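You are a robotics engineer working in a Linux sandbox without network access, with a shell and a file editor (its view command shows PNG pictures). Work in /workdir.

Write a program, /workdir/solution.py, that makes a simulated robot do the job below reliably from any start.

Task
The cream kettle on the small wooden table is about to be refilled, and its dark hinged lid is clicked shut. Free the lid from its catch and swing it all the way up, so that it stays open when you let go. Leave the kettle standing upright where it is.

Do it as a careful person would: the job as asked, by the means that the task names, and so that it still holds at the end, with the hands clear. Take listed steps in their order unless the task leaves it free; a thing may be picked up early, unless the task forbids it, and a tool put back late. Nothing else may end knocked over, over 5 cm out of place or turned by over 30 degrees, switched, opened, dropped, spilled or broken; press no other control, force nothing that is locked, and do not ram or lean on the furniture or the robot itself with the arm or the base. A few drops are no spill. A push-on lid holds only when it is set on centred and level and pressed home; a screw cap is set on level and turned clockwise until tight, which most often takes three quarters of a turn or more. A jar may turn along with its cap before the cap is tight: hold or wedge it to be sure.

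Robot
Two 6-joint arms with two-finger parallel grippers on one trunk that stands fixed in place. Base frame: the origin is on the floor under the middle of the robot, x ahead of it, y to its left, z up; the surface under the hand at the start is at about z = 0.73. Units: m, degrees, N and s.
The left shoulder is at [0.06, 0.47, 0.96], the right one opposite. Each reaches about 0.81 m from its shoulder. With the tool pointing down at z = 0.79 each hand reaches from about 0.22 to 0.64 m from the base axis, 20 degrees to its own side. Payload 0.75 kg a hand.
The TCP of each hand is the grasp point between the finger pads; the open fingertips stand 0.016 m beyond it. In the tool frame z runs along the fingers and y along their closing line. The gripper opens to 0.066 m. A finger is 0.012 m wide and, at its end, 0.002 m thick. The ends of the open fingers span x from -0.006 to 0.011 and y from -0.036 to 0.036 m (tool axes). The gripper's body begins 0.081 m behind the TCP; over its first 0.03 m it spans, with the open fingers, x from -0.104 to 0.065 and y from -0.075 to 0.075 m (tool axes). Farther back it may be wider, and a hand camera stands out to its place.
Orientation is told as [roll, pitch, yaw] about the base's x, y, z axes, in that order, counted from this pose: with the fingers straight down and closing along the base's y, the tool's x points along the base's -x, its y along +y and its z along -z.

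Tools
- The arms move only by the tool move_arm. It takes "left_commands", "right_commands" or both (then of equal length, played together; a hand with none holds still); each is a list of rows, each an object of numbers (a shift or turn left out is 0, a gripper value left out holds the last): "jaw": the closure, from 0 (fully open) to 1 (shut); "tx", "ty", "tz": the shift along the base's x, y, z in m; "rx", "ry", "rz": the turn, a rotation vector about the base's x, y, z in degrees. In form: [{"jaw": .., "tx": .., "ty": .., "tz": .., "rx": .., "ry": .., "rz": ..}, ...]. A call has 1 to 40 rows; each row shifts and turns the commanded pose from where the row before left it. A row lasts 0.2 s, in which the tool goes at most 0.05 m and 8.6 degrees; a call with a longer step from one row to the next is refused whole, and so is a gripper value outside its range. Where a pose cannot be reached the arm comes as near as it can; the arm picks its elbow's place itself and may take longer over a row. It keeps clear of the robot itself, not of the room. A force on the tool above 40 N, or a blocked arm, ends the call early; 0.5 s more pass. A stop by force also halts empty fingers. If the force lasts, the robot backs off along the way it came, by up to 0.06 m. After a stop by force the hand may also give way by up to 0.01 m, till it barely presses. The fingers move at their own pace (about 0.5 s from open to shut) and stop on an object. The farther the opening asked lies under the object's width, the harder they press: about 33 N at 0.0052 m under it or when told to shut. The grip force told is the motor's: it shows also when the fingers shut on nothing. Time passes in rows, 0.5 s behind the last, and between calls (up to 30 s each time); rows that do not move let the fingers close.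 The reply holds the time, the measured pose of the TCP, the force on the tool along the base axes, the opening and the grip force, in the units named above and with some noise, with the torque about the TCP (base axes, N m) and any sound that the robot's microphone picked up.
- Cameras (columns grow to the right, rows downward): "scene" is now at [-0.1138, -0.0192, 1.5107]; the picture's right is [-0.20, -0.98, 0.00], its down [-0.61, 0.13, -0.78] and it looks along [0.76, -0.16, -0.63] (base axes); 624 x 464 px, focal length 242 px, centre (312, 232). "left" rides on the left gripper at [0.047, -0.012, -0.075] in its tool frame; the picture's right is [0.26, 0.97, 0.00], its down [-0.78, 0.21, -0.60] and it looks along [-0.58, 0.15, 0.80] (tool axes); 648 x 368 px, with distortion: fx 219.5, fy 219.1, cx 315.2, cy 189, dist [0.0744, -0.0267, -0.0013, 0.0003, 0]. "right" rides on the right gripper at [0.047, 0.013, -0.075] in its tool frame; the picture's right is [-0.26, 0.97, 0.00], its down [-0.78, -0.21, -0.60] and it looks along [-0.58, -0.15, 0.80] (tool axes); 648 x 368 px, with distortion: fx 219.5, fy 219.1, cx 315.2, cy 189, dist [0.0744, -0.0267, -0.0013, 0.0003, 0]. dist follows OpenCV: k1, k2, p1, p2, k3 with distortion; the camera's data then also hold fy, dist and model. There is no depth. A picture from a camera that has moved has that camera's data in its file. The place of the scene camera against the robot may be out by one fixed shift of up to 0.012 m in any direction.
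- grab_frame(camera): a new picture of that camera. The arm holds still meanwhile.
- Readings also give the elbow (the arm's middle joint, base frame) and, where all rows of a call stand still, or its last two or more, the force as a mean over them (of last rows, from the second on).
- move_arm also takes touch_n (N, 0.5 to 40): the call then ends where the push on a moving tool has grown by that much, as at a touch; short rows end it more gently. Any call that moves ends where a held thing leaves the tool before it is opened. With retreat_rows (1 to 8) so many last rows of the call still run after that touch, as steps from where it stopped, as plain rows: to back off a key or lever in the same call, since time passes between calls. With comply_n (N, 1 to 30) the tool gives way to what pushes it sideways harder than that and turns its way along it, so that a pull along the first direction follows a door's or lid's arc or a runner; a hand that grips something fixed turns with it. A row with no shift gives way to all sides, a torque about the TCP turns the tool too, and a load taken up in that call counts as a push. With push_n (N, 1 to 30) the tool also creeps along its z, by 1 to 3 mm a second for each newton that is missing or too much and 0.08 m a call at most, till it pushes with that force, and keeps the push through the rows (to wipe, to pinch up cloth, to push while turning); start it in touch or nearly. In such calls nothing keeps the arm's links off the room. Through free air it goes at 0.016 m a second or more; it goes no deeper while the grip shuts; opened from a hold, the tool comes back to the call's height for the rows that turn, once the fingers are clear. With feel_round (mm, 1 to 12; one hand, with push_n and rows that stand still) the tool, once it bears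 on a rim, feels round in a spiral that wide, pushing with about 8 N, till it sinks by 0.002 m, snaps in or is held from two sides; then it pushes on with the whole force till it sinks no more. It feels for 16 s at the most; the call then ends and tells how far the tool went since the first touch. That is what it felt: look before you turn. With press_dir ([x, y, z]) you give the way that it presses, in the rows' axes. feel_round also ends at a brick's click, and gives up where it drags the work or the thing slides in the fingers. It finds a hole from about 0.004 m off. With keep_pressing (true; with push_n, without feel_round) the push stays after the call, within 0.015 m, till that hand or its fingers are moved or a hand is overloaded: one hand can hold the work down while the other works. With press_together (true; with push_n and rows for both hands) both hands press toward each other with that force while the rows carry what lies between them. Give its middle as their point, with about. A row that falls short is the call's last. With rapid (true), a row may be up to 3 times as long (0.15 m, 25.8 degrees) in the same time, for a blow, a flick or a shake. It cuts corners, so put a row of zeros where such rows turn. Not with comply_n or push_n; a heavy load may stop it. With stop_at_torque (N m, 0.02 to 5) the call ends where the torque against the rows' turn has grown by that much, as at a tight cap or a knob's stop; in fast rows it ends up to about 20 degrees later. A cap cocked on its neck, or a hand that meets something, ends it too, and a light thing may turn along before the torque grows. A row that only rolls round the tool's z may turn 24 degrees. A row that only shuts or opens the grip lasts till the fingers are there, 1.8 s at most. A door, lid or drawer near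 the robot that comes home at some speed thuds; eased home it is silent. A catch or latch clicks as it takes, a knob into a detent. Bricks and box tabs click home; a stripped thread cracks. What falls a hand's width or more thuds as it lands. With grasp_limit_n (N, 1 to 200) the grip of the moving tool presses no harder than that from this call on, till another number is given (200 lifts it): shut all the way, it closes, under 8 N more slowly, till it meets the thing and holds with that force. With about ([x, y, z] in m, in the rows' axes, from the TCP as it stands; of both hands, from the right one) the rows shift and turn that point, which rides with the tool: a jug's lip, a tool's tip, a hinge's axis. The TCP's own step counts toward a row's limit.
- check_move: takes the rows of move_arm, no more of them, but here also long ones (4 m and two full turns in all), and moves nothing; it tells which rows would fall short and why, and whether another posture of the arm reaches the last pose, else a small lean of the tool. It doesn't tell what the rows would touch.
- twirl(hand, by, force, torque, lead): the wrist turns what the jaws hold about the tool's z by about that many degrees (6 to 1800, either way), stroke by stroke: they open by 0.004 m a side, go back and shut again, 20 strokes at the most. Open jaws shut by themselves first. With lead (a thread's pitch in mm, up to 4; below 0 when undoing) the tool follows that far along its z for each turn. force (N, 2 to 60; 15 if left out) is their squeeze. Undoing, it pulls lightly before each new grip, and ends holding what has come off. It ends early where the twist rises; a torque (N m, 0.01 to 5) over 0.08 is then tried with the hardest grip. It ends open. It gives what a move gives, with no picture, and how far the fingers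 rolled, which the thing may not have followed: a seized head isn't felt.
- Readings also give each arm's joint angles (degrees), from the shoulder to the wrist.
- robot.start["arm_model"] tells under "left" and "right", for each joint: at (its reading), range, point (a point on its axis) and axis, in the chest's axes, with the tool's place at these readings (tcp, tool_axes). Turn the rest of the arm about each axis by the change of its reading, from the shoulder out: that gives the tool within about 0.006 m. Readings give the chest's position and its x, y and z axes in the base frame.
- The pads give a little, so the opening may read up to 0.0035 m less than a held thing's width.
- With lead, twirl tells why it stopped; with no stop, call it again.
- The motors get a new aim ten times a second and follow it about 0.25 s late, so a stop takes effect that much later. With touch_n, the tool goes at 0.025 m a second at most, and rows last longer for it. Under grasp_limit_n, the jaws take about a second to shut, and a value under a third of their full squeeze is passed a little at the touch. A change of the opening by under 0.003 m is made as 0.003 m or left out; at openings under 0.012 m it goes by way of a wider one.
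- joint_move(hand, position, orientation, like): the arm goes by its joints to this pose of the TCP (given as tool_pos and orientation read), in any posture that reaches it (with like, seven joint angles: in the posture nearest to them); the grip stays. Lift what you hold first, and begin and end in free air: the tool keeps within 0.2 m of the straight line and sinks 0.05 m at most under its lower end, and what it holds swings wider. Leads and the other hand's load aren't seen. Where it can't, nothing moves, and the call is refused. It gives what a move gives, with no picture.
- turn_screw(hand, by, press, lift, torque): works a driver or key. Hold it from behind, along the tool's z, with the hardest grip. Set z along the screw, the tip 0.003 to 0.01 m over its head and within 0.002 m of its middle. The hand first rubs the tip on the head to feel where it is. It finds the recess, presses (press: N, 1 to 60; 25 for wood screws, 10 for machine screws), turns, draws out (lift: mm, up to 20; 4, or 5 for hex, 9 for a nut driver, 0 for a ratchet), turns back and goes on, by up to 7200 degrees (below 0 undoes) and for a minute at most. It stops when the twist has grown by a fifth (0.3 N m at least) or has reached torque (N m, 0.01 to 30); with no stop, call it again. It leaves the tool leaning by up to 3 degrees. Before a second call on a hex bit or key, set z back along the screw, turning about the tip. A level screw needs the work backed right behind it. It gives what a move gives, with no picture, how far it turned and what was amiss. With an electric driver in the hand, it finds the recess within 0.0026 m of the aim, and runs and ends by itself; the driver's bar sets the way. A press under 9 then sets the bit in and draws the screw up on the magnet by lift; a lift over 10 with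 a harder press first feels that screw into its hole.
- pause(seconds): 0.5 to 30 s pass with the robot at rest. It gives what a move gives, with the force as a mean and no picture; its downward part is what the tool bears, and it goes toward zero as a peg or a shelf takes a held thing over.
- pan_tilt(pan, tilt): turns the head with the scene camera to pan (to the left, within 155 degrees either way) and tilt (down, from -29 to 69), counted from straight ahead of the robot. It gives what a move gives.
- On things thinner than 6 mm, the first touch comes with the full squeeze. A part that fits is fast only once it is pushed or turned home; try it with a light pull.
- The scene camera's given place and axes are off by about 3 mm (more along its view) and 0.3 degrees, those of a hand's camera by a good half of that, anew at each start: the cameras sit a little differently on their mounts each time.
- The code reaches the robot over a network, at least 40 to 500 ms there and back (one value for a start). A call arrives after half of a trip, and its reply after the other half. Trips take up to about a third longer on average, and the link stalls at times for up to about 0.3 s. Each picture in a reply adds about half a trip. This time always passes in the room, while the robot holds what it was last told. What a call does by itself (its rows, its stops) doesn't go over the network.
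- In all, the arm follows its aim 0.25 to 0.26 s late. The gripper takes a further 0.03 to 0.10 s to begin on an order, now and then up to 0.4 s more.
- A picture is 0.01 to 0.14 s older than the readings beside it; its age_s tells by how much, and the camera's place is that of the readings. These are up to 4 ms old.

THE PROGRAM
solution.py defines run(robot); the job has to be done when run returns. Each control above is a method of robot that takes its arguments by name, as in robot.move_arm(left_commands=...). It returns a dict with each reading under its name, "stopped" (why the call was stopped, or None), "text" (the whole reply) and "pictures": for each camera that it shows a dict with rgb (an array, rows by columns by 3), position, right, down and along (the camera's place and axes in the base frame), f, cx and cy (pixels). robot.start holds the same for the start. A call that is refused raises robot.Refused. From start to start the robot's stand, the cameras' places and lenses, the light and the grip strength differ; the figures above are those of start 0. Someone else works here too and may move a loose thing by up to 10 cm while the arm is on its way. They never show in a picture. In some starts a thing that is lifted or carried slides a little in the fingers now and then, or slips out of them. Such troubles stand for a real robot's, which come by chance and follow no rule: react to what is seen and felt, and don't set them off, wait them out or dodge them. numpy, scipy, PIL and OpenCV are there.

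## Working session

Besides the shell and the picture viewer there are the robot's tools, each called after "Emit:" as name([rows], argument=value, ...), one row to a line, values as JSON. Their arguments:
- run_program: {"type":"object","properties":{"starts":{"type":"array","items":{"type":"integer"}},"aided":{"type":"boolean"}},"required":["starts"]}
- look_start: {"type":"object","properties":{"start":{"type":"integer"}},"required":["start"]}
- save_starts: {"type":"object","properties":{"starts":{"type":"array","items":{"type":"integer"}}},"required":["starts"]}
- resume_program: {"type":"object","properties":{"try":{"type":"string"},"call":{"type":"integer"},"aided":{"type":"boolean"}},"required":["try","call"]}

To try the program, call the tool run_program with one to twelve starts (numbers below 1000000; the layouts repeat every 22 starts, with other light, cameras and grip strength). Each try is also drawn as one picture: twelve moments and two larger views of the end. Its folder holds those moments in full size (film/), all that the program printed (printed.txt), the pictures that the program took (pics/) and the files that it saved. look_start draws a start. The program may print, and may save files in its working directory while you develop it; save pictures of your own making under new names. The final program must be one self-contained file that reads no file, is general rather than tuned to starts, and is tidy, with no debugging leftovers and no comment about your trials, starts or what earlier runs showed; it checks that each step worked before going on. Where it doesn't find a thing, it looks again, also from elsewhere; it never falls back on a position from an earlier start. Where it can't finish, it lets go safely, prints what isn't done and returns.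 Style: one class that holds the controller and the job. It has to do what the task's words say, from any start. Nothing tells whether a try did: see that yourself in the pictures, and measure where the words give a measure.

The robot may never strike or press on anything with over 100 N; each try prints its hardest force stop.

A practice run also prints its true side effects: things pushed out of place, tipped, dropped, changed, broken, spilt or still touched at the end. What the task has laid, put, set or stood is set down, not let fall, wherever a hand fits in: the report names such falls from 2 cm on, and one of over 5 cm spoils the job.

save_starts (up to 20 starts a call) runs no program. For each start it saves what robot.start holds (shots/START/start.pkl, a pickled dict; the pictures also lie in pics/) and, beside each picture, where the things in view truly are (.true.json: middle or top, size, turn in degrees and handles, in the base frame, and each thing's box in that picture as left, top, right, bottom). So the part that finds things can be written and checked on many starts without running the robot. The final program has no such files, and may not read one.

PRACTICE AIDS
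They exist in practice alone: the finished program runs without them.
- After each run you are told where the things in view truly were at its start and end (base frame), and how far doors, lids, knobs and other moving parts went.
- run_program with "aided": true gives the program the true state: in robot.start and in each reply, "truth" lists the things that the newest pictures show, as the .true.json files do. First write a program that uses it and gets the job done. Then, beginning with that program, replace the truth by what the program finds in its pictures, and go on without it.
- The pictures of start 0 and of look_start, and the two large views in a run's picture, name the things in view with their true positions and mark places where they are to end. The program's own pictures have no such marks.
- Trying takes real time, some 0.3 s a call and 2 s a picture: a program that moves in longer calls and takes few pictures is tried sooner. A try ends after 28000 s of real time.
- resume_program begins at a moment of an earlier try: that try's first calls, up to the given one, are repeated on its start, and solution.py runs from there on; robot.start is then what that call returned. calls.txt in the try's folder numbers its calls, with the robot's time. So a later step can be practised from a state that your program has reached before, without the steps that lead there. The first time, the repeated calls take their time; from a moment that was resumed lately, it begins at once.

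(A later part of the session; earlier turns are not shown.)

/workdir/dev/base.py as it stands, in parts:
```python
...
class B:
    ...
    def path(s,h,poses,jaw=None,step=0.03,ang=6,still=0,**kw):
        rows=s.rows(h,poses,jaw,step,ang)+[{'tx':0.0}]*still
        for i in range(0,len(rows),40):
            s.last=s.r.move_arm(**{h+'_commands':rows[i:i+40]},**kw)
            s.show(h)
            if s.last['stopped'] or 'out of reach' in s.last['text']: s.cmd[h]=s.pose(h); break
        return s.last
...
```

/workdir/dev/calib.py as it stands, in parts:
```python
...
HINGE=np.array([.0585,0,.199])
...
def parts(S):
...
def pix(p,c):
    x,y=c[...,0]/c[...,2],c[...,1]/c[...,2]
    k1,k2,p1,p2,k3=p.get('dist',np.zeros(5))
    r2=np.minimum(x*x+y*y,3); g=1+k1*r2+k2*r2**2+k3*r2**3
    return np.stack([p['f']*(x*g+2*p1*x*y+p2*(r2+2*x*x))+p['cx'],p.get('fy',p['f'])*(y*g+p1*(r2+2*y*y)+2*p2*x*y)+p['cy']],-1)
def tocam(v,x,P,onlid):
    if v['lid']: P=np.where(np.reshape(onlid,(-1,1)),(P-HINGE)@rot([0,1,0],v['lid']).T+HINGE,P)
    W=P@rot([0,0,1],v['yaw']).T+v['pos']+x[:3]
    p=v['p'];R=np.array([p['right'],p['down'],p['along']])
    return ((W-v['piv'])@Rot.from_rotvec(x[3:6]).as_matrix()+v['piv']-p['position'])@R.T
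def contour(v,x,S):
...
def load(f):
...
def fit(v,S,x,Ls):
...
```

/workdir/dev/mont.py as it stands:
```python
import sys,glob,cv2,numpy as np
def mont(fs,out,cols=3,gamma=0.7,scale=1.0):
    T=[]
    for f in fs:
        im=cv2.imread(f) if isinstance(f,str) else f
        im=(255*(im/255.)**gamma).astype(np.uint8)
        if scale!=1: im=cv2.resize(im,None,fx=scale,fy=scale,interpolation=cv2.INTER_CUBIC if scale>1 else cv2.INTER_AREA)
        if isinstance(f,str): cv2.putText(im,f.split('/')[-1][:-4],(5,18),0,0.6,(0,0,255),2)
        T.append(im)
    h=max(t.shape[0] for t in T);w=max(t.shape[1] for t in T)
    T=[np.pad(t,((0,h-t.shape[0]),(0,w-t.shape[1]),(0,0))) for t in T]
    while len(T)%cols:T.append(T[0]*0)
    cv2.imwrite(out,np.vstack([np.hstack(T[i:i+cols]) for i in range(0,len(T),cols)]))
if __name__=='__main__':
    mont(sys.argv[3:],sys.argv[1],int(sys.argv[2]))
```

```bash
cd /workdir; cat > dev/calib2.py <<'E'
import sys;sys.path.insert(0,'/workdir/dev')
import calib
from calib import *
S,X=pickle.load(open('/workdir/dev/S.pkl','rb'))
fs=sorted(glob.glob('/workdir/runs/003_start0/snap*')+glob.glob('/workdir/runs/006_start1/snap*'))+['/workdir/runs/008_start0/snap_08_left.pkl']
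V=[v for v in map(load,fs) if v]
for v,x in zip(V,X): v['x']=x
bad=[9,13,14,17]
V=[v for i,v in enumerate(V) if i not in bad]
S['hu']=.0585;S['hz']=.199;S['lu']=0.
old=calib.parts
def parts2(S):
    out=old(S)
    n,P,l,k=out[-1]; out[-1]=(n,P-HINGE+[S['hu'],0,S['hz']],l,k)
    n,P,l,k=out[1]; out[1]=(n,P+[S['lu'],0,0],l,k)
    return out
calib.parts=parts2
S1=dict(S)
keys=[k for k in S if k not in('kz',)]
for it in range(4):
    for v in V: fit(v,S,v['x'],[5,4])
    def r(z):
        T=dict(S);T.update(zip(keys,z[:len(keys)]));PP=parts2(T);ALL=np.vstack([p[1] for p in PP]);LID=np.concatenate([[p[2]]*len(p[1]) for p in PP])
        o=[(z[:len(keys)]-[S1[k] for k in keys])/.003,[(max(T['r1'],T['r2'])-.078)/.0002,(T['hu']-T['ku']-.075)/.0004,(T['hz']-.199)/.0004]]
        for i,v in enumerate(V):
            y=z[len(keys)+6*i:][:6];a,b,f,tg,n,w,k=v['obs'];P=ALL[a]*(1-f[:,None])+ALL[b]*f[:,None]
            e=((pix(v['p'],tocam(v,y,P,LID[a]))-tg)*n).sum(1)
            o+=[w*np.sign(e)*np.sqrt(np.log1p((e/.8)**2)),y[:3]/.01,y[3:]/.05]
        return np.concatenate(o)
    z=np.r_[[S[k] for k in keys],np.concatenate([v['x'] for v in V])]
    z=least_squares(r,z,x_scale=.01,max_nfev=6).x
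    S.update(zip(keys,z[:len(keys)]))
    for i,v in enumerate(V): v['x']=z[len(keys)+6*i:][:6]
    print({k:round(float(x),4) for k,x in S.items()},flush=True)
for v in V: print(v['f'][-28:],(v['x'][:3]*1000).round(1),np.degrees(v['x'][3:]).round(1))
pickle.dump(S,open('/workdir/dev/S2.pkl','wb'))
E
time python3 dev/calib2.py
```

```text
{'r0': 0.07, 'z0': 0.006, 'r1': 0.0779, 'z1': 0.0185, 'r2': 0.0773, 'r3': 0.0729, 'r4': 0.0668, 'r5': 0.06, 'lr': 0.0581, 'lz0': 0.1994, 'lz1': 0.2041, 'lz2': 0.2073, 'lz3': 0.2105, 'cut': -0.0402, 'kr': 0.0121, 'kz': 0.222, 'kh': 0.0045, 'ku': -0.0141, 'sr': 0.0051, 'hr': 0.0109, 'hv': 0.0108, 'hz1': 0.1782, 'hu1': 0.1059, 'hu2': 0.1217, 'hz2': 0.1585, 'hu3': 0.1261, 'hz3': 0.063, 'hu4': 0.1062, 'hz4': 0.0418, 'bw': 0.0155, 'br': 0.0033, 'hu': 0.0606, 'hz': 0.1986, 'lu': 0.0003}
{'r0': 0.07, 'z0': 0.006, 'r1': 0.0779, 'z1': 0.018, 'r2': 0.0773, 'r3': 0.0729, 'r4': 0.0668, 'r5': 0.06, 'lr': 0.0581, 'lz0': 0.1993, 'lz1': 0.204, 'lz2': 0.208, 'lz3': 0.211, 'cut': -0.0406, 'kr': 0.012, 'kz': 0.222, 'kh': 0.0046, 'ku': -0.0136, 'sr': 0.0051, 'hr': 0.011, 'hv': 0.0108, 'hz1': 0.1781, 'hu1': 0.1054, 'hu2': 0.1216, 'hz2': 0.1598, 'hu3': 0.1263, 'hz3': 0.0621, 'hu4': 0.106, 'hz4': 0.0411, 'bw': 0.0145, 'br': 0.0034, 'hu': 0.0609, 'hz': 0.1986, 'lu': 0.0005}
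{'r0': 0.07, 'z0': 0.006, 'r1': 0.078, 'z1': 0.0183, 'r2': 0.0773, 'r3': 0.073, 'r4': 0.0668, 'r5': 0.06, 'lr': 0.0578, 'lz0': 0.1996, 'lz1': 0.2041, 'lz2': 0.206, 'lz3': 0.2117, 'cut': -0.0411, 'kr': 0.012, 'kz': 0.222, 'kh': 0.0046, 'ku': -0.0137, 'sr': 0.0051, 'hr': 0.011, 'hv': 0.0108, 'hz1': 0.1782, 'hu1': 0.1048, 'hu2': 0.1215, 'hz2': 0.162, 'hu3': 0.1263, 'hz3': 0.0622, 'hu4': 0.1057, 'hz4': 0.0412, 'bw': 0.0139, 'br': 0.0034, 'hu': 0.061, 'hz': 0.1988, 'lu': 0.0008}
{'r0': 0.07, 'z0': 0.006, 'r1': 0.078, 'z1': 0.018, 'r2': 0.0772, 'r3': 0.0728, 'r4': 0.0668, 'r5': 0.06, 'lr': 0.0577, 'lz0': 0.1997, 'lz1': 0.2039, 'lz2': 0.2029, 'lz3': 0.2125, 'cut': -0.041, 'kr': 0.012, 'kz': 0.222, 'kh': 0.0046, 'ku': -0.0136, 'sr': 0.0051, 'hr': 0.011, 'hv': 0.0109, 'hz1': 0.1784, 'hu1': 0.105, 'hu2': 0.1215, 'hz2': 0.1626, 'hu3': 0.1264, 'hz3': 0.0623, 'hu4': 0.1057, 'hz4': 0.041, 'bw': 0.0139, 'br': 0.0033, 'hu': 0.0611, 'hz': 0.1989, 'lu': 0.0009}
/003_start0/snap_01_left.pkl [ -0.3 -12.3   0.1] [-0.5  4.3  7. ]
/003_start0/snap_02_left.pkl [-4.1 -4.7 -2.2] [2.5 4.9 1.2]
/003_start0/snap_03_left.pkl [-1.7 -7.3 -2.1] [1.3 4.7 3.6]
/003_start0/snap_04_left.pkl [ 0.2 -6.1 -1.4] [0.4 7.7 5. ]
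/003_start0/snap_05_left.pkl [-0.3 -6.  -2.2] [0.4 7.6 5.2]
/003_start0/snap_06_left.pkl [-0.1 -3.4 -6. ] [0.3 8.8 2.8]
003_start0/snap_07_right.pkl [-0.5 -9.5  2.1] [-0.8 -0.8  0.5]
003_start0/snap_08_right.pkl [-1.4 -9.6  1.8] [-1.4 -0.2  0.7]
003_start0/snap_09_right.pkl [  4.9 -11.8  -0.5] [-2.9  0.9 -4.7]
003_start0/snap_11_right.pkl [ -4.9 -10.1   5. ] [-0.9  0.9 -0.6]
006_start1/snap_00_right.pkl [-3.1 -6.3 -1. ] [ 0.8 -1.6 -4.5]
006_start1/snap_01_right.pkl [ -3.  -10.4  -5.8] [ 2.  -0.6 -2.2]
006_start1/snap_04_right.pkl [ 8.  -2.4  0.6] [ 2.8  0.6 -0.8]
006_start1/snap_05_right.pkl [ 9.  -3.7 -0.1] [ 2.6  1.  -1.4]
006_start1/snap_07_right.pkl [-2.1 -6.2 -1. ] [ 1.4 -1.5 -5.1]
006_start1/snap_08_right.pkl [ 0.3 -4.8  0.3] [ 0.7 -0.6 -4.7]
/006_start1/snap_09_left.pkl [ 0.4 -4.1  2.9] [ 0.6 -0.2 -1.7]
/006_start1/snap_10_left.pkl [-1.6 -6.9  3.5] [ 1.5 -0.1 -1.9]
/006_start1/snap_11_left.pkl [ 2.6 -4.3  5.1] [ 1.2 -1.9  0.1]
/006_start1/snap_12_left.pkl [-2.1 -4.9  2.5] [ 0.9 -1.2 -1.3]
/006_start1/snap_13_left.pkl [-3.1 -0.4 -0.7] [-0.3 -1.5 -1.7]
/006_start1/snap_14_left.pkl [-1.  -3.7  2.3] [-0.7 -0.7 -2.1]
/008_start0/snap_08_left.pkl [-4.3 -3.2  3.4] [-2.1  8.3 -1.1]
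real	0m20.695s
user	0m23.259s
sys	0m0.152s
```

```bash
cd /workdir; P=runs/007_start0/pics; Q=runs/008_start0/pics; python3 dev/mont.py dev/v.png 3 $P/004_right.png $P/008_left.png $P/010_right.png $P/011_left.png $P/022_right.png $P/023_left.png $P/026_left.png $P/028_left.png $P/036_right.png $P/037_left.png $Q/046_left.png $Q/052_left.png $Q/065_left.png $Q/066_right.png $Q/074_right.png
```

```text
(no output)
```

View /workdir/dev/v.png

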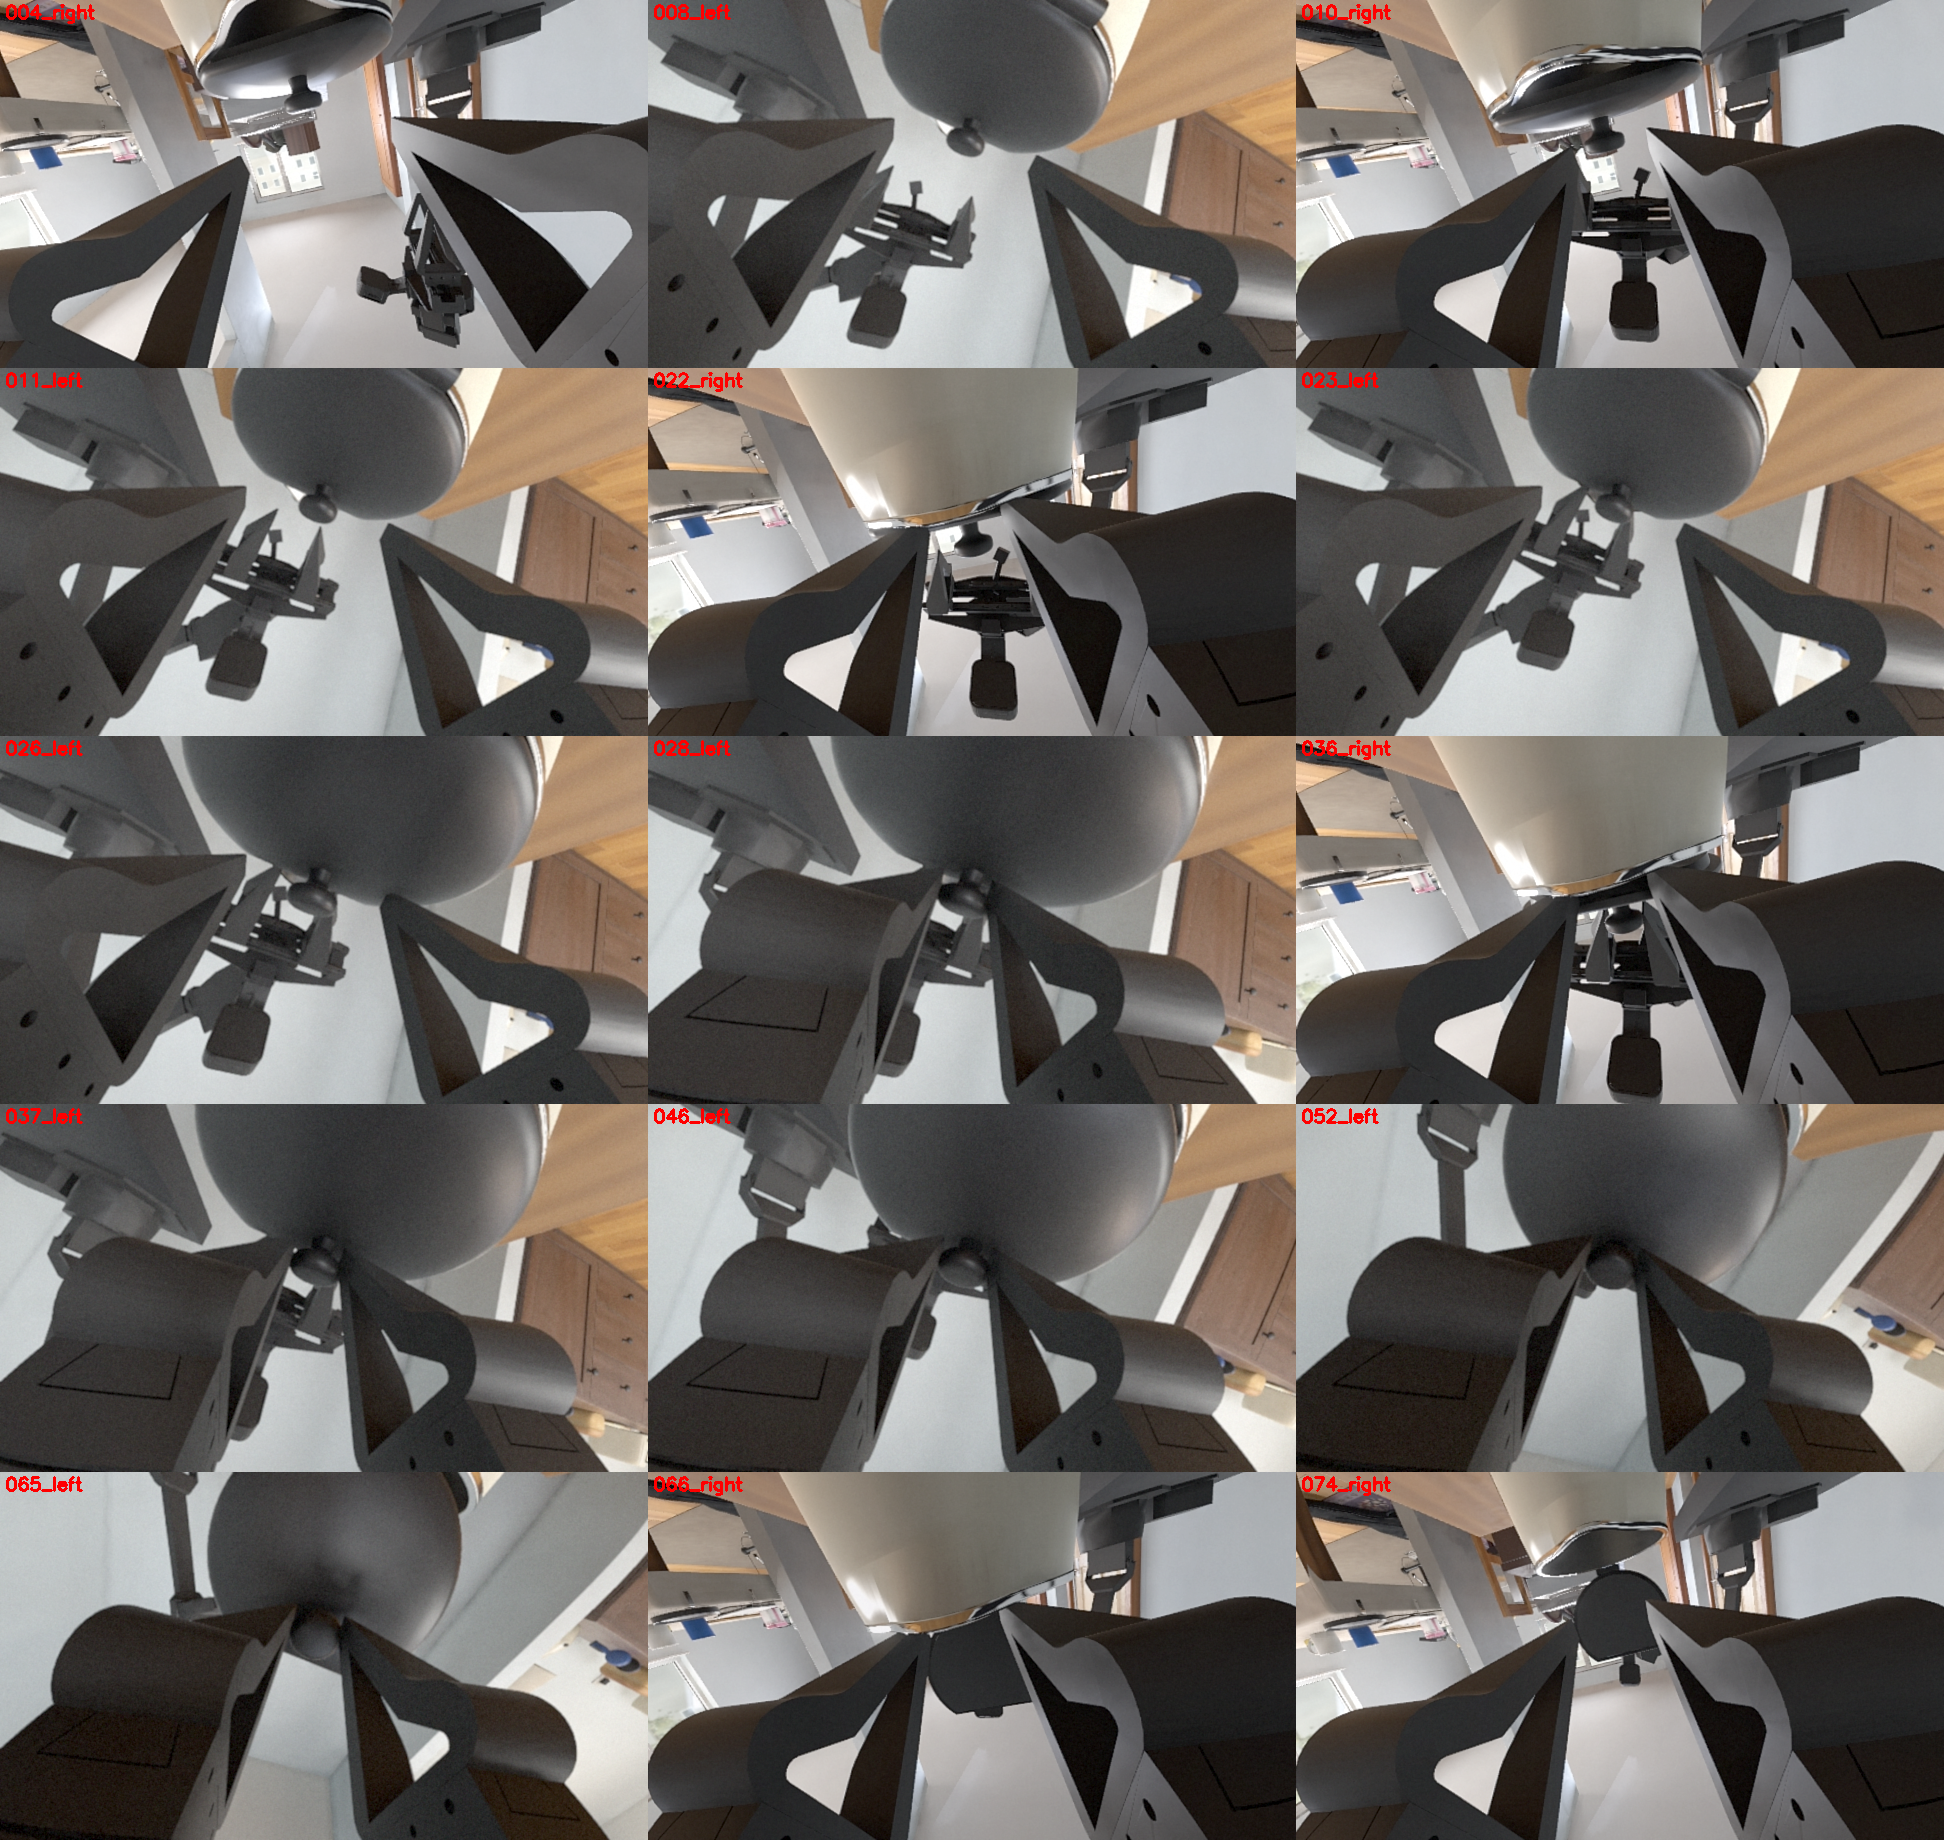

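```bash
cd /workdir; cat > dev/vis.py <<'E'
import cv2
import numpy as np
from scipy.ndimage import map_coordinates
from scipy.optimize import least_squares
from scipy.spatial.transform import Rotation

X, Y, Z = np.eye(3)

# The kettle's own frame: origin in the middle of its foot, x toward the
# handle, z up. The lid opens by a positive turn about y. Lengths in m.
TABLE_HEIGHT = 0.73
HINGE = np.array([0.061, 0.0, 0.199])
KNOB = np.array([-0.0137, 0.0, 0.222])
LID_STOP = 82.0
LID_FRONT = -0.0405
BODY_PROFILE = [(0.070, 0.006), (0.078, 0.018), (0.0772, 0.04), (0.0729, 0.08),
                (0.0668, 0.135), (0.060, 0.193)]
LID_PROFILE = [(0.058, 0.1996), (0.058, 0.2016), (0.052, 0.204), (0.0435, 0.206),
               (0.029, 0.2085), (0.0145, 0.2101), (0.001, 0.2106)]
KNOB_PROFILE = [(0.0072, -0.0046), (0.0108, -0.0028), (0.012, 0.0),
                (0.0108, 0.003), (0.0078, 0.0046)]
HANDLE_PATH = [(0.06, 0.1783), (0.105, 0.1783), (0.1215, 0.162), (0.1263, 0.0622),
               (0.1057, 0.0412), (0.075, 0.0412)]

# An estimate is a vector: the kettle's place, its yaw, the lid's angle, and the
# rotation vector by which the camera truly differs from its reading (degrees).
PLACE, YAW, LID, SKEW = slice(0, 3), 3, 4, slice(5, 8)


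def turn(axis, degrees=1.0):
    """Matrix of a turn about an axis whose length scales the angle."""
    return Rotation.from_rotvec(np.radians(degrees) * np.asarray(axis)).as_matrix()


def lathe(profile, centre=(0, 0, 0), sides=48):
    """Vertices of a solid turned about z from its (radius, height) profile."""
    angles = np.linspace(0, 2 * np.pi, sides, endpoint=False)
    return np.array([(r * np.cos(a), r * np.sin(a), z)
                     for r, z in profile for a in angles]) + centre


def kettle_parts():
    """The kettle as convex parts: name, vertices, whether it swings with the lid."""
    lid = lathe(LID_PROFILE, sides=72)
    front = lid[:, 0] < LID_FRONT
    chord = np.sqrt((lid[front, :2] ** 2).sum(1) - LID_FRONT ** 2)
    lid[front, :2] = np.c_[np.full(len(chord), LID_FRONT), np.sign(lid[front, 1]) * chord]
    spout = [(x, side * y, z) for side in (-1, 1) for x, y, z in
             [(-0.082, 0.006, 0.199), (-0.04, 0.047, 0.198), (-0.045, 0.04, 0.16), (-0.066, 0, 0.15)]]
    pin = lathe([(0.0036, -0.016), (0.0036, 0.016)], sides=12)[:, [0, 2, 1]] + HINGE
    ball = lathe([(0.011 * np.cos(a), 0.011 * np.sin(a)) for a in np.linspace(-1.5, 1.5, 9)], sides=16)
    joints = [ball + (x, 0, z) for x, z in HANDLE_PATH]
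    return [("body", lathe(BODY_PROFILE), False),
            ("spout", np.array(spout), False),
            ("pin", pin, False),
            ("lid", lid, True),
            ("knob", lathe(KNOB_PROFILE, KNOB, 24), True),
            ("stem", lathe([(0.005, -0.013), (0.005, -0.003)], KNOB, 12), True),
            *[("handle", np.vstack(pair), False) for pair in zip(joints, joints[1:])]]


PARTS = kettle_parts()


def swung(points, angle):
    """Points of the shut lid, with the lid opened by that angle."""
    return (points - HINGE) @ turn(Y, angle).T + HINGE


def to_base(estimate, points):
    return points @ turn(Z, estimate[YAW]).T + estimate[PLACE]


def to_camera(view, estimate, points, on_lid=False):
    points = np.where(np.reshape(on_lid, (-1, 1)), swung(points, estimate[LID]), points)
    as_read = (to_base(estimate, points) - view["pivot"]) @ turn(estimate[SKEW]) + view["pivot"]
    return (as_read - view["position"]) @ view["axes"].T


def to_pixels(view, points):
    x, y = points[:, 0] / points[:, 2], points[:, 1] / points[:, 2]
    k1, k2, p1, p2, k3 = view.get("dist", np.zeros(5))
    r2 = np.minimum(x * x + y * y, 3.0)
    gain = 1 + r2 * (k1 + r2 * (k2 + r2 * k3))
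    column = x * gain + 2 * p1 * x * y + p2 * (r2 + 2 * x * x)
    row = y * gain + 2 * p2 * x * y + p1 * (r2 + 2 * y * y)
    return np.c_[view["f"] * column + view["cx"], view.get("fy", view["f"]) * row + view["cy"]] - 0.5


def make_view(picture, tool=None):
    """A picture made ready for fitting. With tool (position, axes, opening) it is
    a hand camera's, which pivots about the TCP and is partly hidden by the fingers."""
    rgb = cv2.GaussianBlur(picture["rgb"].astype(np.float32), (0, 0), 0.8) + 10
    view = dict(picture, position=np.array(picture["position"]),
                axes=np.array([picture["right"], picture["down"], picture["along"]]),
                light=np.log(rgb.mean(2)), warmth=np.log(rgb[..., 0] / rgb[..., 2]),
                free=np.pad(np.ones(np.subtract(rgb.shape[:2], 8), np.uint8), 4))
    view["pivot"] = view["position"]
    if tool:
        view["pivot"], axes, opening = tool
        finger = np.array([(0.010, -0.002, 0.018), (-0.006, -0.002, 0.018), (0.010, 0.004, 0.018),
                           (0.022, 0.03, -0.035), (0.022, -0.002, -0.035), (-0.02, -0.002, -0.06),
                           (0.022, 0.04, -0.055), (0.022, -0.002, -0.06)]) + Y * opening / 2
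        for side in (-1, 1):
            corners = (finger * (1, side, 1)) @ axes.T + view["pivot"] - view["position"]
            pixels = to_pixels(view, corners @ view["axes"].T)
            cv2.fillConvexPoly(view["free"], cv2.convexHull(pixels.astype(np.int32)), 0)
    return view


def sample(image, pixels):
    return map_coordinates(image, [pixels[..., 1], pixels[..., 0]], order=1, mode="nearest")


def covers(hull, points):
    """Which of the points lie in a convex polygon, or right at its border."""
    sides = np.roll(hull, -1, 0) - hull
    outward = np.c_[sides[:, 1], -sides[:, 0]] / np.linalg.norm(sides, axis=1)[:, None]
    return (points @ outward.T - (hull * outward).sum(1)).max(1) < 0.001


def outline(view, estimate):
    """Points along the kettle's silhouette as the estimate predicts it."""
    hulls, rims = [], []
    for name, vertices, on_lid in PARTS:
        seen = to_camera(view, estimate, vertices, on_lid)
        ahead = np.flatnonzero(seen[:, 2] > 0.015)
        if len(ahead) < 4:
            continue
        flat = (seen[ahead, :2] / seen[ahead, 2:]).astype(np.float32)
        corners = cv2.convexHull(flat * 1000, returnPoints=False)[:, 0]
        hulls.append(flat[corners])
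        loop = ahead[np.r_[corners, corners[0]]]
        pixels = to_pixels(view, seen[loop])
        run = np.r_[0, np.cumsum(np.minimum(np.linalg.norm(np.diff(pixels, axis=0), axis=1), 150))]
        spacing = np.clip(run[-1] / 120, 1.5, 6)
        at = np.interp(np.arange(spacing / 2, run[-1], spacing), run, np.arange(len(run)))
        first, share = loop[at.astype(int)], at[:, None] % 1
        along = vertices[loop[at.astype(int) + 1]] - vertices[first]
        rims.append((name, on_lid, vertices[first] + share * along, along))
    points = np.vstack([rim[2] for rim in rims] or [np.zeros((0, 3))])
    along = np.vstack([rim[3] for rim in rims] or [np.zeros((0, 3))])
    part = np.repeat(np.arange(len(rims)), [len(rim[2]) for rim in rims])
    names = np.array([rim[0] for rim in rims], str)[part]
    on_lid = np.array([rim[1] for rim in rims], bool)[part]
    seen = to_camera(view, estimate, points, on_lid)
    pixels = to_pixels(view, seen)
    tangents = to_pixels(view, to_camera(view, estimate, points + 0.01 * along, on_lid)) - pixels
    normals = tangents[:, ::-1] * (1, -1) / (np.linalg.norm(tangents, axis=1)[:, None] + 1e-12)
    keep = (sample(view["free"], pixels) > 0) & (names != "spout")
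    keep &= (names != "body") | (points[:, 2] < 0.185)
    for index, hull in enumerate(hulls):
        keep &= (part == index) | ~covers(hull, seen[:, :2] / seen[:, 2:])
    return dict(points=points[keep], on_lid=on_lid[keep], names=names[keep],
                pixels=pixels[keep], normals=normals[keep])


def edge_strength(edge, light_step, warmth_step):
    """How well steps outward across the outline suit it: the wood is warmer
    than the cream body, and nearly everything is lighter than the dark parts."""
    warmer = np.maximum(warmth_step, 0)
    return np.where((edge["names"] == "body")[:, None], np.hypot(1.5 * warmer, 0.7 * light_step),
                    np.hypot(np.maximum(light_step, 0), 0.7 * warmer))


def nearest_edges(view, edge, reach):
    """For each outline point, the offset (px) along its normal to the best edge
    within reach, and a weight from 0 to 1."""
    offsets = np.arange(-reach - 1, reach + 1.01, 0.5)
    line = edge["pixels"][:, None] + offsets[:, None] * edge["normals"][:, None]
    light, warmth = sample(view["light"], line), sample(view["warmth"], line)
    strength = edge_strength(edge, light[:, 4:] - light[:, :-4], warmth[:, 4:] - warmth[:, :-4])
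    offsets = offsets[2:-2]
    best = (strength * np.exp(-0.5 * (offsets / reach) ** 2)).argmax(1)
    rows, inner = np.arange(len(best)), np.clip(best, 1, len(offsets) - 2)
    before, peak, after = (strength[rows, inner + k] for k in (-1, 0, 1))
    vertex = 0.5 * (before - after) / np.minimum(before - 2 * peak + after, -1e-9)
    weight = np.clip(peak / 0.15, 0, 1) * (peak > 0.04) * (best == inner)
    return offsets[inner] + 0.5 * np.clip(vertex, -1, 1), weight


def solve(view, estimate, prior, spread, edge, misfit):
    """The estimate near the prior that makes misfit(the outline's pixels) least."""
    def residuals(change):
        pixels = to_pixels(view, to_camera(view, prior + change * spread, edge["points"], edge["on_lid"]))
        return np.r_[misfit(pixels), change]
    return prior + spread * least_squares(residuals, (estimate - prior) / spread, max_nfev=8).x


def refine(view, estimate, prior, spread, reaches):
    """Draws the outline onto the picture's edges, searching ever closer. Returns the
    estimate and the share of its outline that lies on an edge."""
    for reach in reaches:
        edge = outline(view, estimate)
        if len(edge["points"]) < 30:
            return estimate, 0.0
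        offset, weight = nearest_edges(view, edge, reach)

        def misfit(pixels):
            miss = ((pixels - edge["pixels"]) * edge["normals"]).sum(1) - offset
            return weight * np.sign(miss) * np.sqrt(np.log1p((miss / max(reach / 5, 0.7)) ** 2))
        estimate = solve(view, estimate, prior, spread, edge, misfit)
    offset, weight = nearest_edges(view, outline(view, estimate), 4)
    return estimate, float(np.mean((weight > 0.3) * np.exp(-0.5 * (offset / 1.2) ** 2)))


def gradients(view, blur):
    """Gradients of light and warmth, softly limited to the length 1."""
    fields = []
    for image, faint in ((view["light"], 0.06), (view["warmth"], 0.04)):
        field = np.dstack(np.gradient(cv2.GaussianBlur(image, (0, 0), blur))[::-1]) * blur
        fields.append(field / np.sqrt((field ** 2).sum(2, keepdims=True) + (faint / 2) ** 2))
    return np.dstack(fields) * view["free"][..., None]


def best_shift(fields, edge, reach, step):
    """The shift of the outline in the picture that best agrees with the gradients."""
    if len(edge["points"]) < 10:
        return 0.0, np.zeros(2)
    shifts = np.mgrid[-reach:reach + 1:step, -reach:reach + 1:step].reshape(2, -1).T
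    pixels = np.rint(edge["pixels"]).astype(int)[:, None] + shifts
    pixels = np.clip(pixels, 0, np.subtract(fields.shape[1::-1], 1))
    found = fields[pixels[..., 1], pixels[..., 0]].reshape(*pixels.shape[:2], 2, 2)
    light, warmth = np.einsum("psfk,pk->fps", found, edge["normals"].astype(np.float32)) ** 3
    score = np.where((edge["names"] == "body")[:, None], 0.7 * warmth + 0.3 * abs(light),
                     0.7 * light + 0.3 * np.maximum(warmth, 0)).mean(0)
    return score.max(), shifts[score.argmax()]


def search(view, guesses, spread, blur, reach, step, keep):
    """The most promising of the guesses, each moved to where its outline agrees best."""
    fields = gradients(view, blur)
    tried = []
    for guess in guesses:
        edge = outline(view, guess)
        tried.append((*best_shift(fields, edge, reach, step), guess, edge))
    tried.sort(key=lambda entry: -entry[0])
    return [solve(view, guess, guess, spread, edge, lambda pixels: (pixels - edge["pixels"] - shift).ravel() / 4)
            for _, shift, guess, edge in tried[:keep]]


def changed(estimate, index, value):
    result = estimate.copy()
    result[index] = value
    return result


def find_on_table(view):
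    """Looks for the kettle all over the table in a picture of the scene camera."""
    slide = np.array([0.05, 0.05, 1e-4, 0.01, 0.01, 0.01, 0.01, 0.01])
    spread = np.array([0.02, 0.02, 0.008, 15, 15, 0.1, 0.1, 0.1])
    grid = [np.array([x, y, TABLE_HEIGHT, yaw, 0, 0, 0, 0]) for yaw in (-90, 90)
            for x in np.arange(0.22, 0.6, 0.07) for y in np.arange(-0.28, 0.3, 0.07)]
    fits = []
    for rough in search(view, grid, slide, 1.5, 16, 2, 3):
        turned = [changed(rough, YAW, yaw) for yaw in range(-180, 180, 10)]
        facing, = search(view, turned, slide, 1.0, 3, 1, 1)
        opened = [changed(facing, LID, angle) for angle in np.linspace(0, LID_STOP, 13)]
        for guess in search(view, opened, slide, 1.0, 3, 1, 2):
            fits.append(refine(view, guess, guess, spread, (4, 3, 3)))
    return max(fits, key=lambda fit: fit[1])


def find_near(view, prior, spread, reach):
    """Looks for the kettle in a hand camera's picture, within reach (px) of the prior."""
    guesses = [prior + np.r_[0, 0, rise, 0, 0, roll * view["axes"][2]]
               for rise in (-spread[2], 0, spread[2]) for roll in np.array([-1.5, 0, 1.5]) * spread[5]]
    fits = [refine(view, guess, prior, spread, (12, 8, 6, 4, 3))
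            for guess in [prior] + search(view, guesses, spread, 2.5, reach, 3, 3)]
    return max(fits, key=lambda fit: fit[1])
E
cat > dev/t_scene.py <<'E'
import sys,json,pickle,time,glob;sys.path.insert(0,'/workdir/dev')
from vis import *
from mont import mont
np.set_printoptions(precision=1,suppress=True,linewidth=200)
def draw(view,est,sc=4,half=50):
    im=cv2.resize(view['rgb'][:,:,::-1],None,fx=sc,fy=sc,interpolation=cv2.INTER_CUBIC)
    e=outline(view,est)
    for q in e['pixels']: cv2.circle(im,tuple((((q+.5)*sc-.5)*16).astype(int)),14,(0,255,0),-1,cv2.LINE_AA,4)
    if half is None: return im
    c=(np.clip(e['pixels'].mean(0),half,np.array(view['rgb'].shape[1::-1])-half)*sc).astype(int)
    return im[c[1]-half*sc:c[1]+half*sc,c[0]-half*sc:c[0]+half*sc]
if __name__=='__main__':
    T=[]
    for i in range(40):
        st=pickle.load(open(f'/workdir/shots/{i}/start.pkl','rb'));tr=json.load(open(f'/workdir/shots/{i}/pics/000_scene.true.json'))['things']
        piv=np.array([t for t in tr if t['name']=='kettle lid'][0]['pivot'])
        t=time.time();v=make_view(st['pictures']['scene']);e,q=find_on_table(v)
        print(i,'%.1fs'%(time.time()-t),(to_base(e,HINGE)-piv)*1000,e[3:5],round(q,2),flush=True)
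        T.append(draw(v,e,3,45))
    mont(T,'/workdir/dev/v.png',7)
E
python3 dev/t_scene.py
```

```text
0 2.2s [-10.3   2.9  -1.8] [88.8  1.2] 0.87
1 2.2s [-10.2  -9.4  -2.5] [89.   0.3] 0.88
2 2.3s [-6.3 -6.7  1.6] [89.4  0.4] 0.88
3 2.0s [-1.5 -8.7  3.7] [89.7 -1.9] 0.91
4 2.1s [-5.3  5.7 -0.8] [89.7  0.9] 0.9
5 2.1s [-8.7 -5.6  2.4] [89.6 -1. ] 0.89
6 2.1s [ 5.  -0.8 -3. ] [88.7  0.8] 0.89
7 2.2s [-1.1 -3.3 -5.9] [89.1  0.8] 0.88
8 2.1s [-5.1 -8.6  0.5] [89.5  0.1] 0.91
9 2.4s [-1.1 -0.4  5.4] [89.8 -0.9] 0.87
10 2.4s [-2.5 -4.3 -2.8] [89.7  1.6] 0.86
11 2.2s [-0.6 -2.   2.3] [88.9 -1.2] 0.86
12 2.2s [ -1.6 -11.1   1.6] [89.4  0.3] 0.89
13 2.1s [-4.2 -8.5 -1.9] [89.  -0.3] 0.89
14 2.1s [-5.8  1.1 -0.4] [89.7 -0. ] 0.91
15 2.3s [ 1.8 -5.6  0.7] [89.7  0.3] 0.88
16 2.4s [-9.1 -3.  -4.7] [89.5 -0.1] 0.92
17 2.4s [  1.4 -11.5  -1.2] [89.6  0.1] 0.89
18 2.3s [-0.6 -2.5  4.4] [89.1 -0.3] 0.88
19 2.5s [-5.7 -6.7 -0.9] [89.5 -0.2] 0.87
20 2.4s [-10.9  -7.4   3.6] [89.5 -0.9] 0.87
21 2.4s [-9.   6.7 -3.6] [88.5  0.5] 0.85
22 2.5s [-4.7 -3.6 -4.1] [89.6 -0.9] 0.88
23 2.4s [-10.9  -7.2   3.2] [89.3 -0.6] 0.86
24 2.3s [-13.7  -2.5   0.6] [90.   0.7] 0.85
25 2.5s [-12.5  -2.2   0.2] [88.6  0. ] 0.85
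26 2.4s [ 0.8 -8.9  0.2] [89.7 -0.1] 0.86
27 2.4s [ -7.4 -10.3   7. ] [90.2 -1.7] 0.89
28 2.3s [ 2.1 -5.6 -2.8] [89.1  0.7] 0.9
29 2.2s [-8.9 -5.4 -1.2] [89.6 -0.6] 0.87
30 2.1s [-5.3 -6.1  1. ] [88.6  0.1] 0.86
31 2.2s [-9.7  3.2  3.8] [88.9  0.4] 0.85
32 2.1s [ 5.6 -2.3  0.3] [89.3 -0. ] 0.89
33 2.1s [ -5.5 -12.7   5.4] [89.4 -0.7] 0.91
34 2.1s [-1.9  3.1 -1.3] [88.3 -0.8] 0.87
35 2.2s [-7.8  7.  -7.2] [89.9 -0.6] 0.89
36 2.2s [ 4.5 -4.4 -0.4] [88.6 -0.1] 0.85
37 2.1s [ 4.7  1.9 -2.2] [88.9  0.4] 0.86
38 2.2s [-10.8  -3.2   0.4] [88.4  0.7] 0.85
39 2.1s [ 2.9 -6.8 -5. ] [89.2  1.2] 0.86
```

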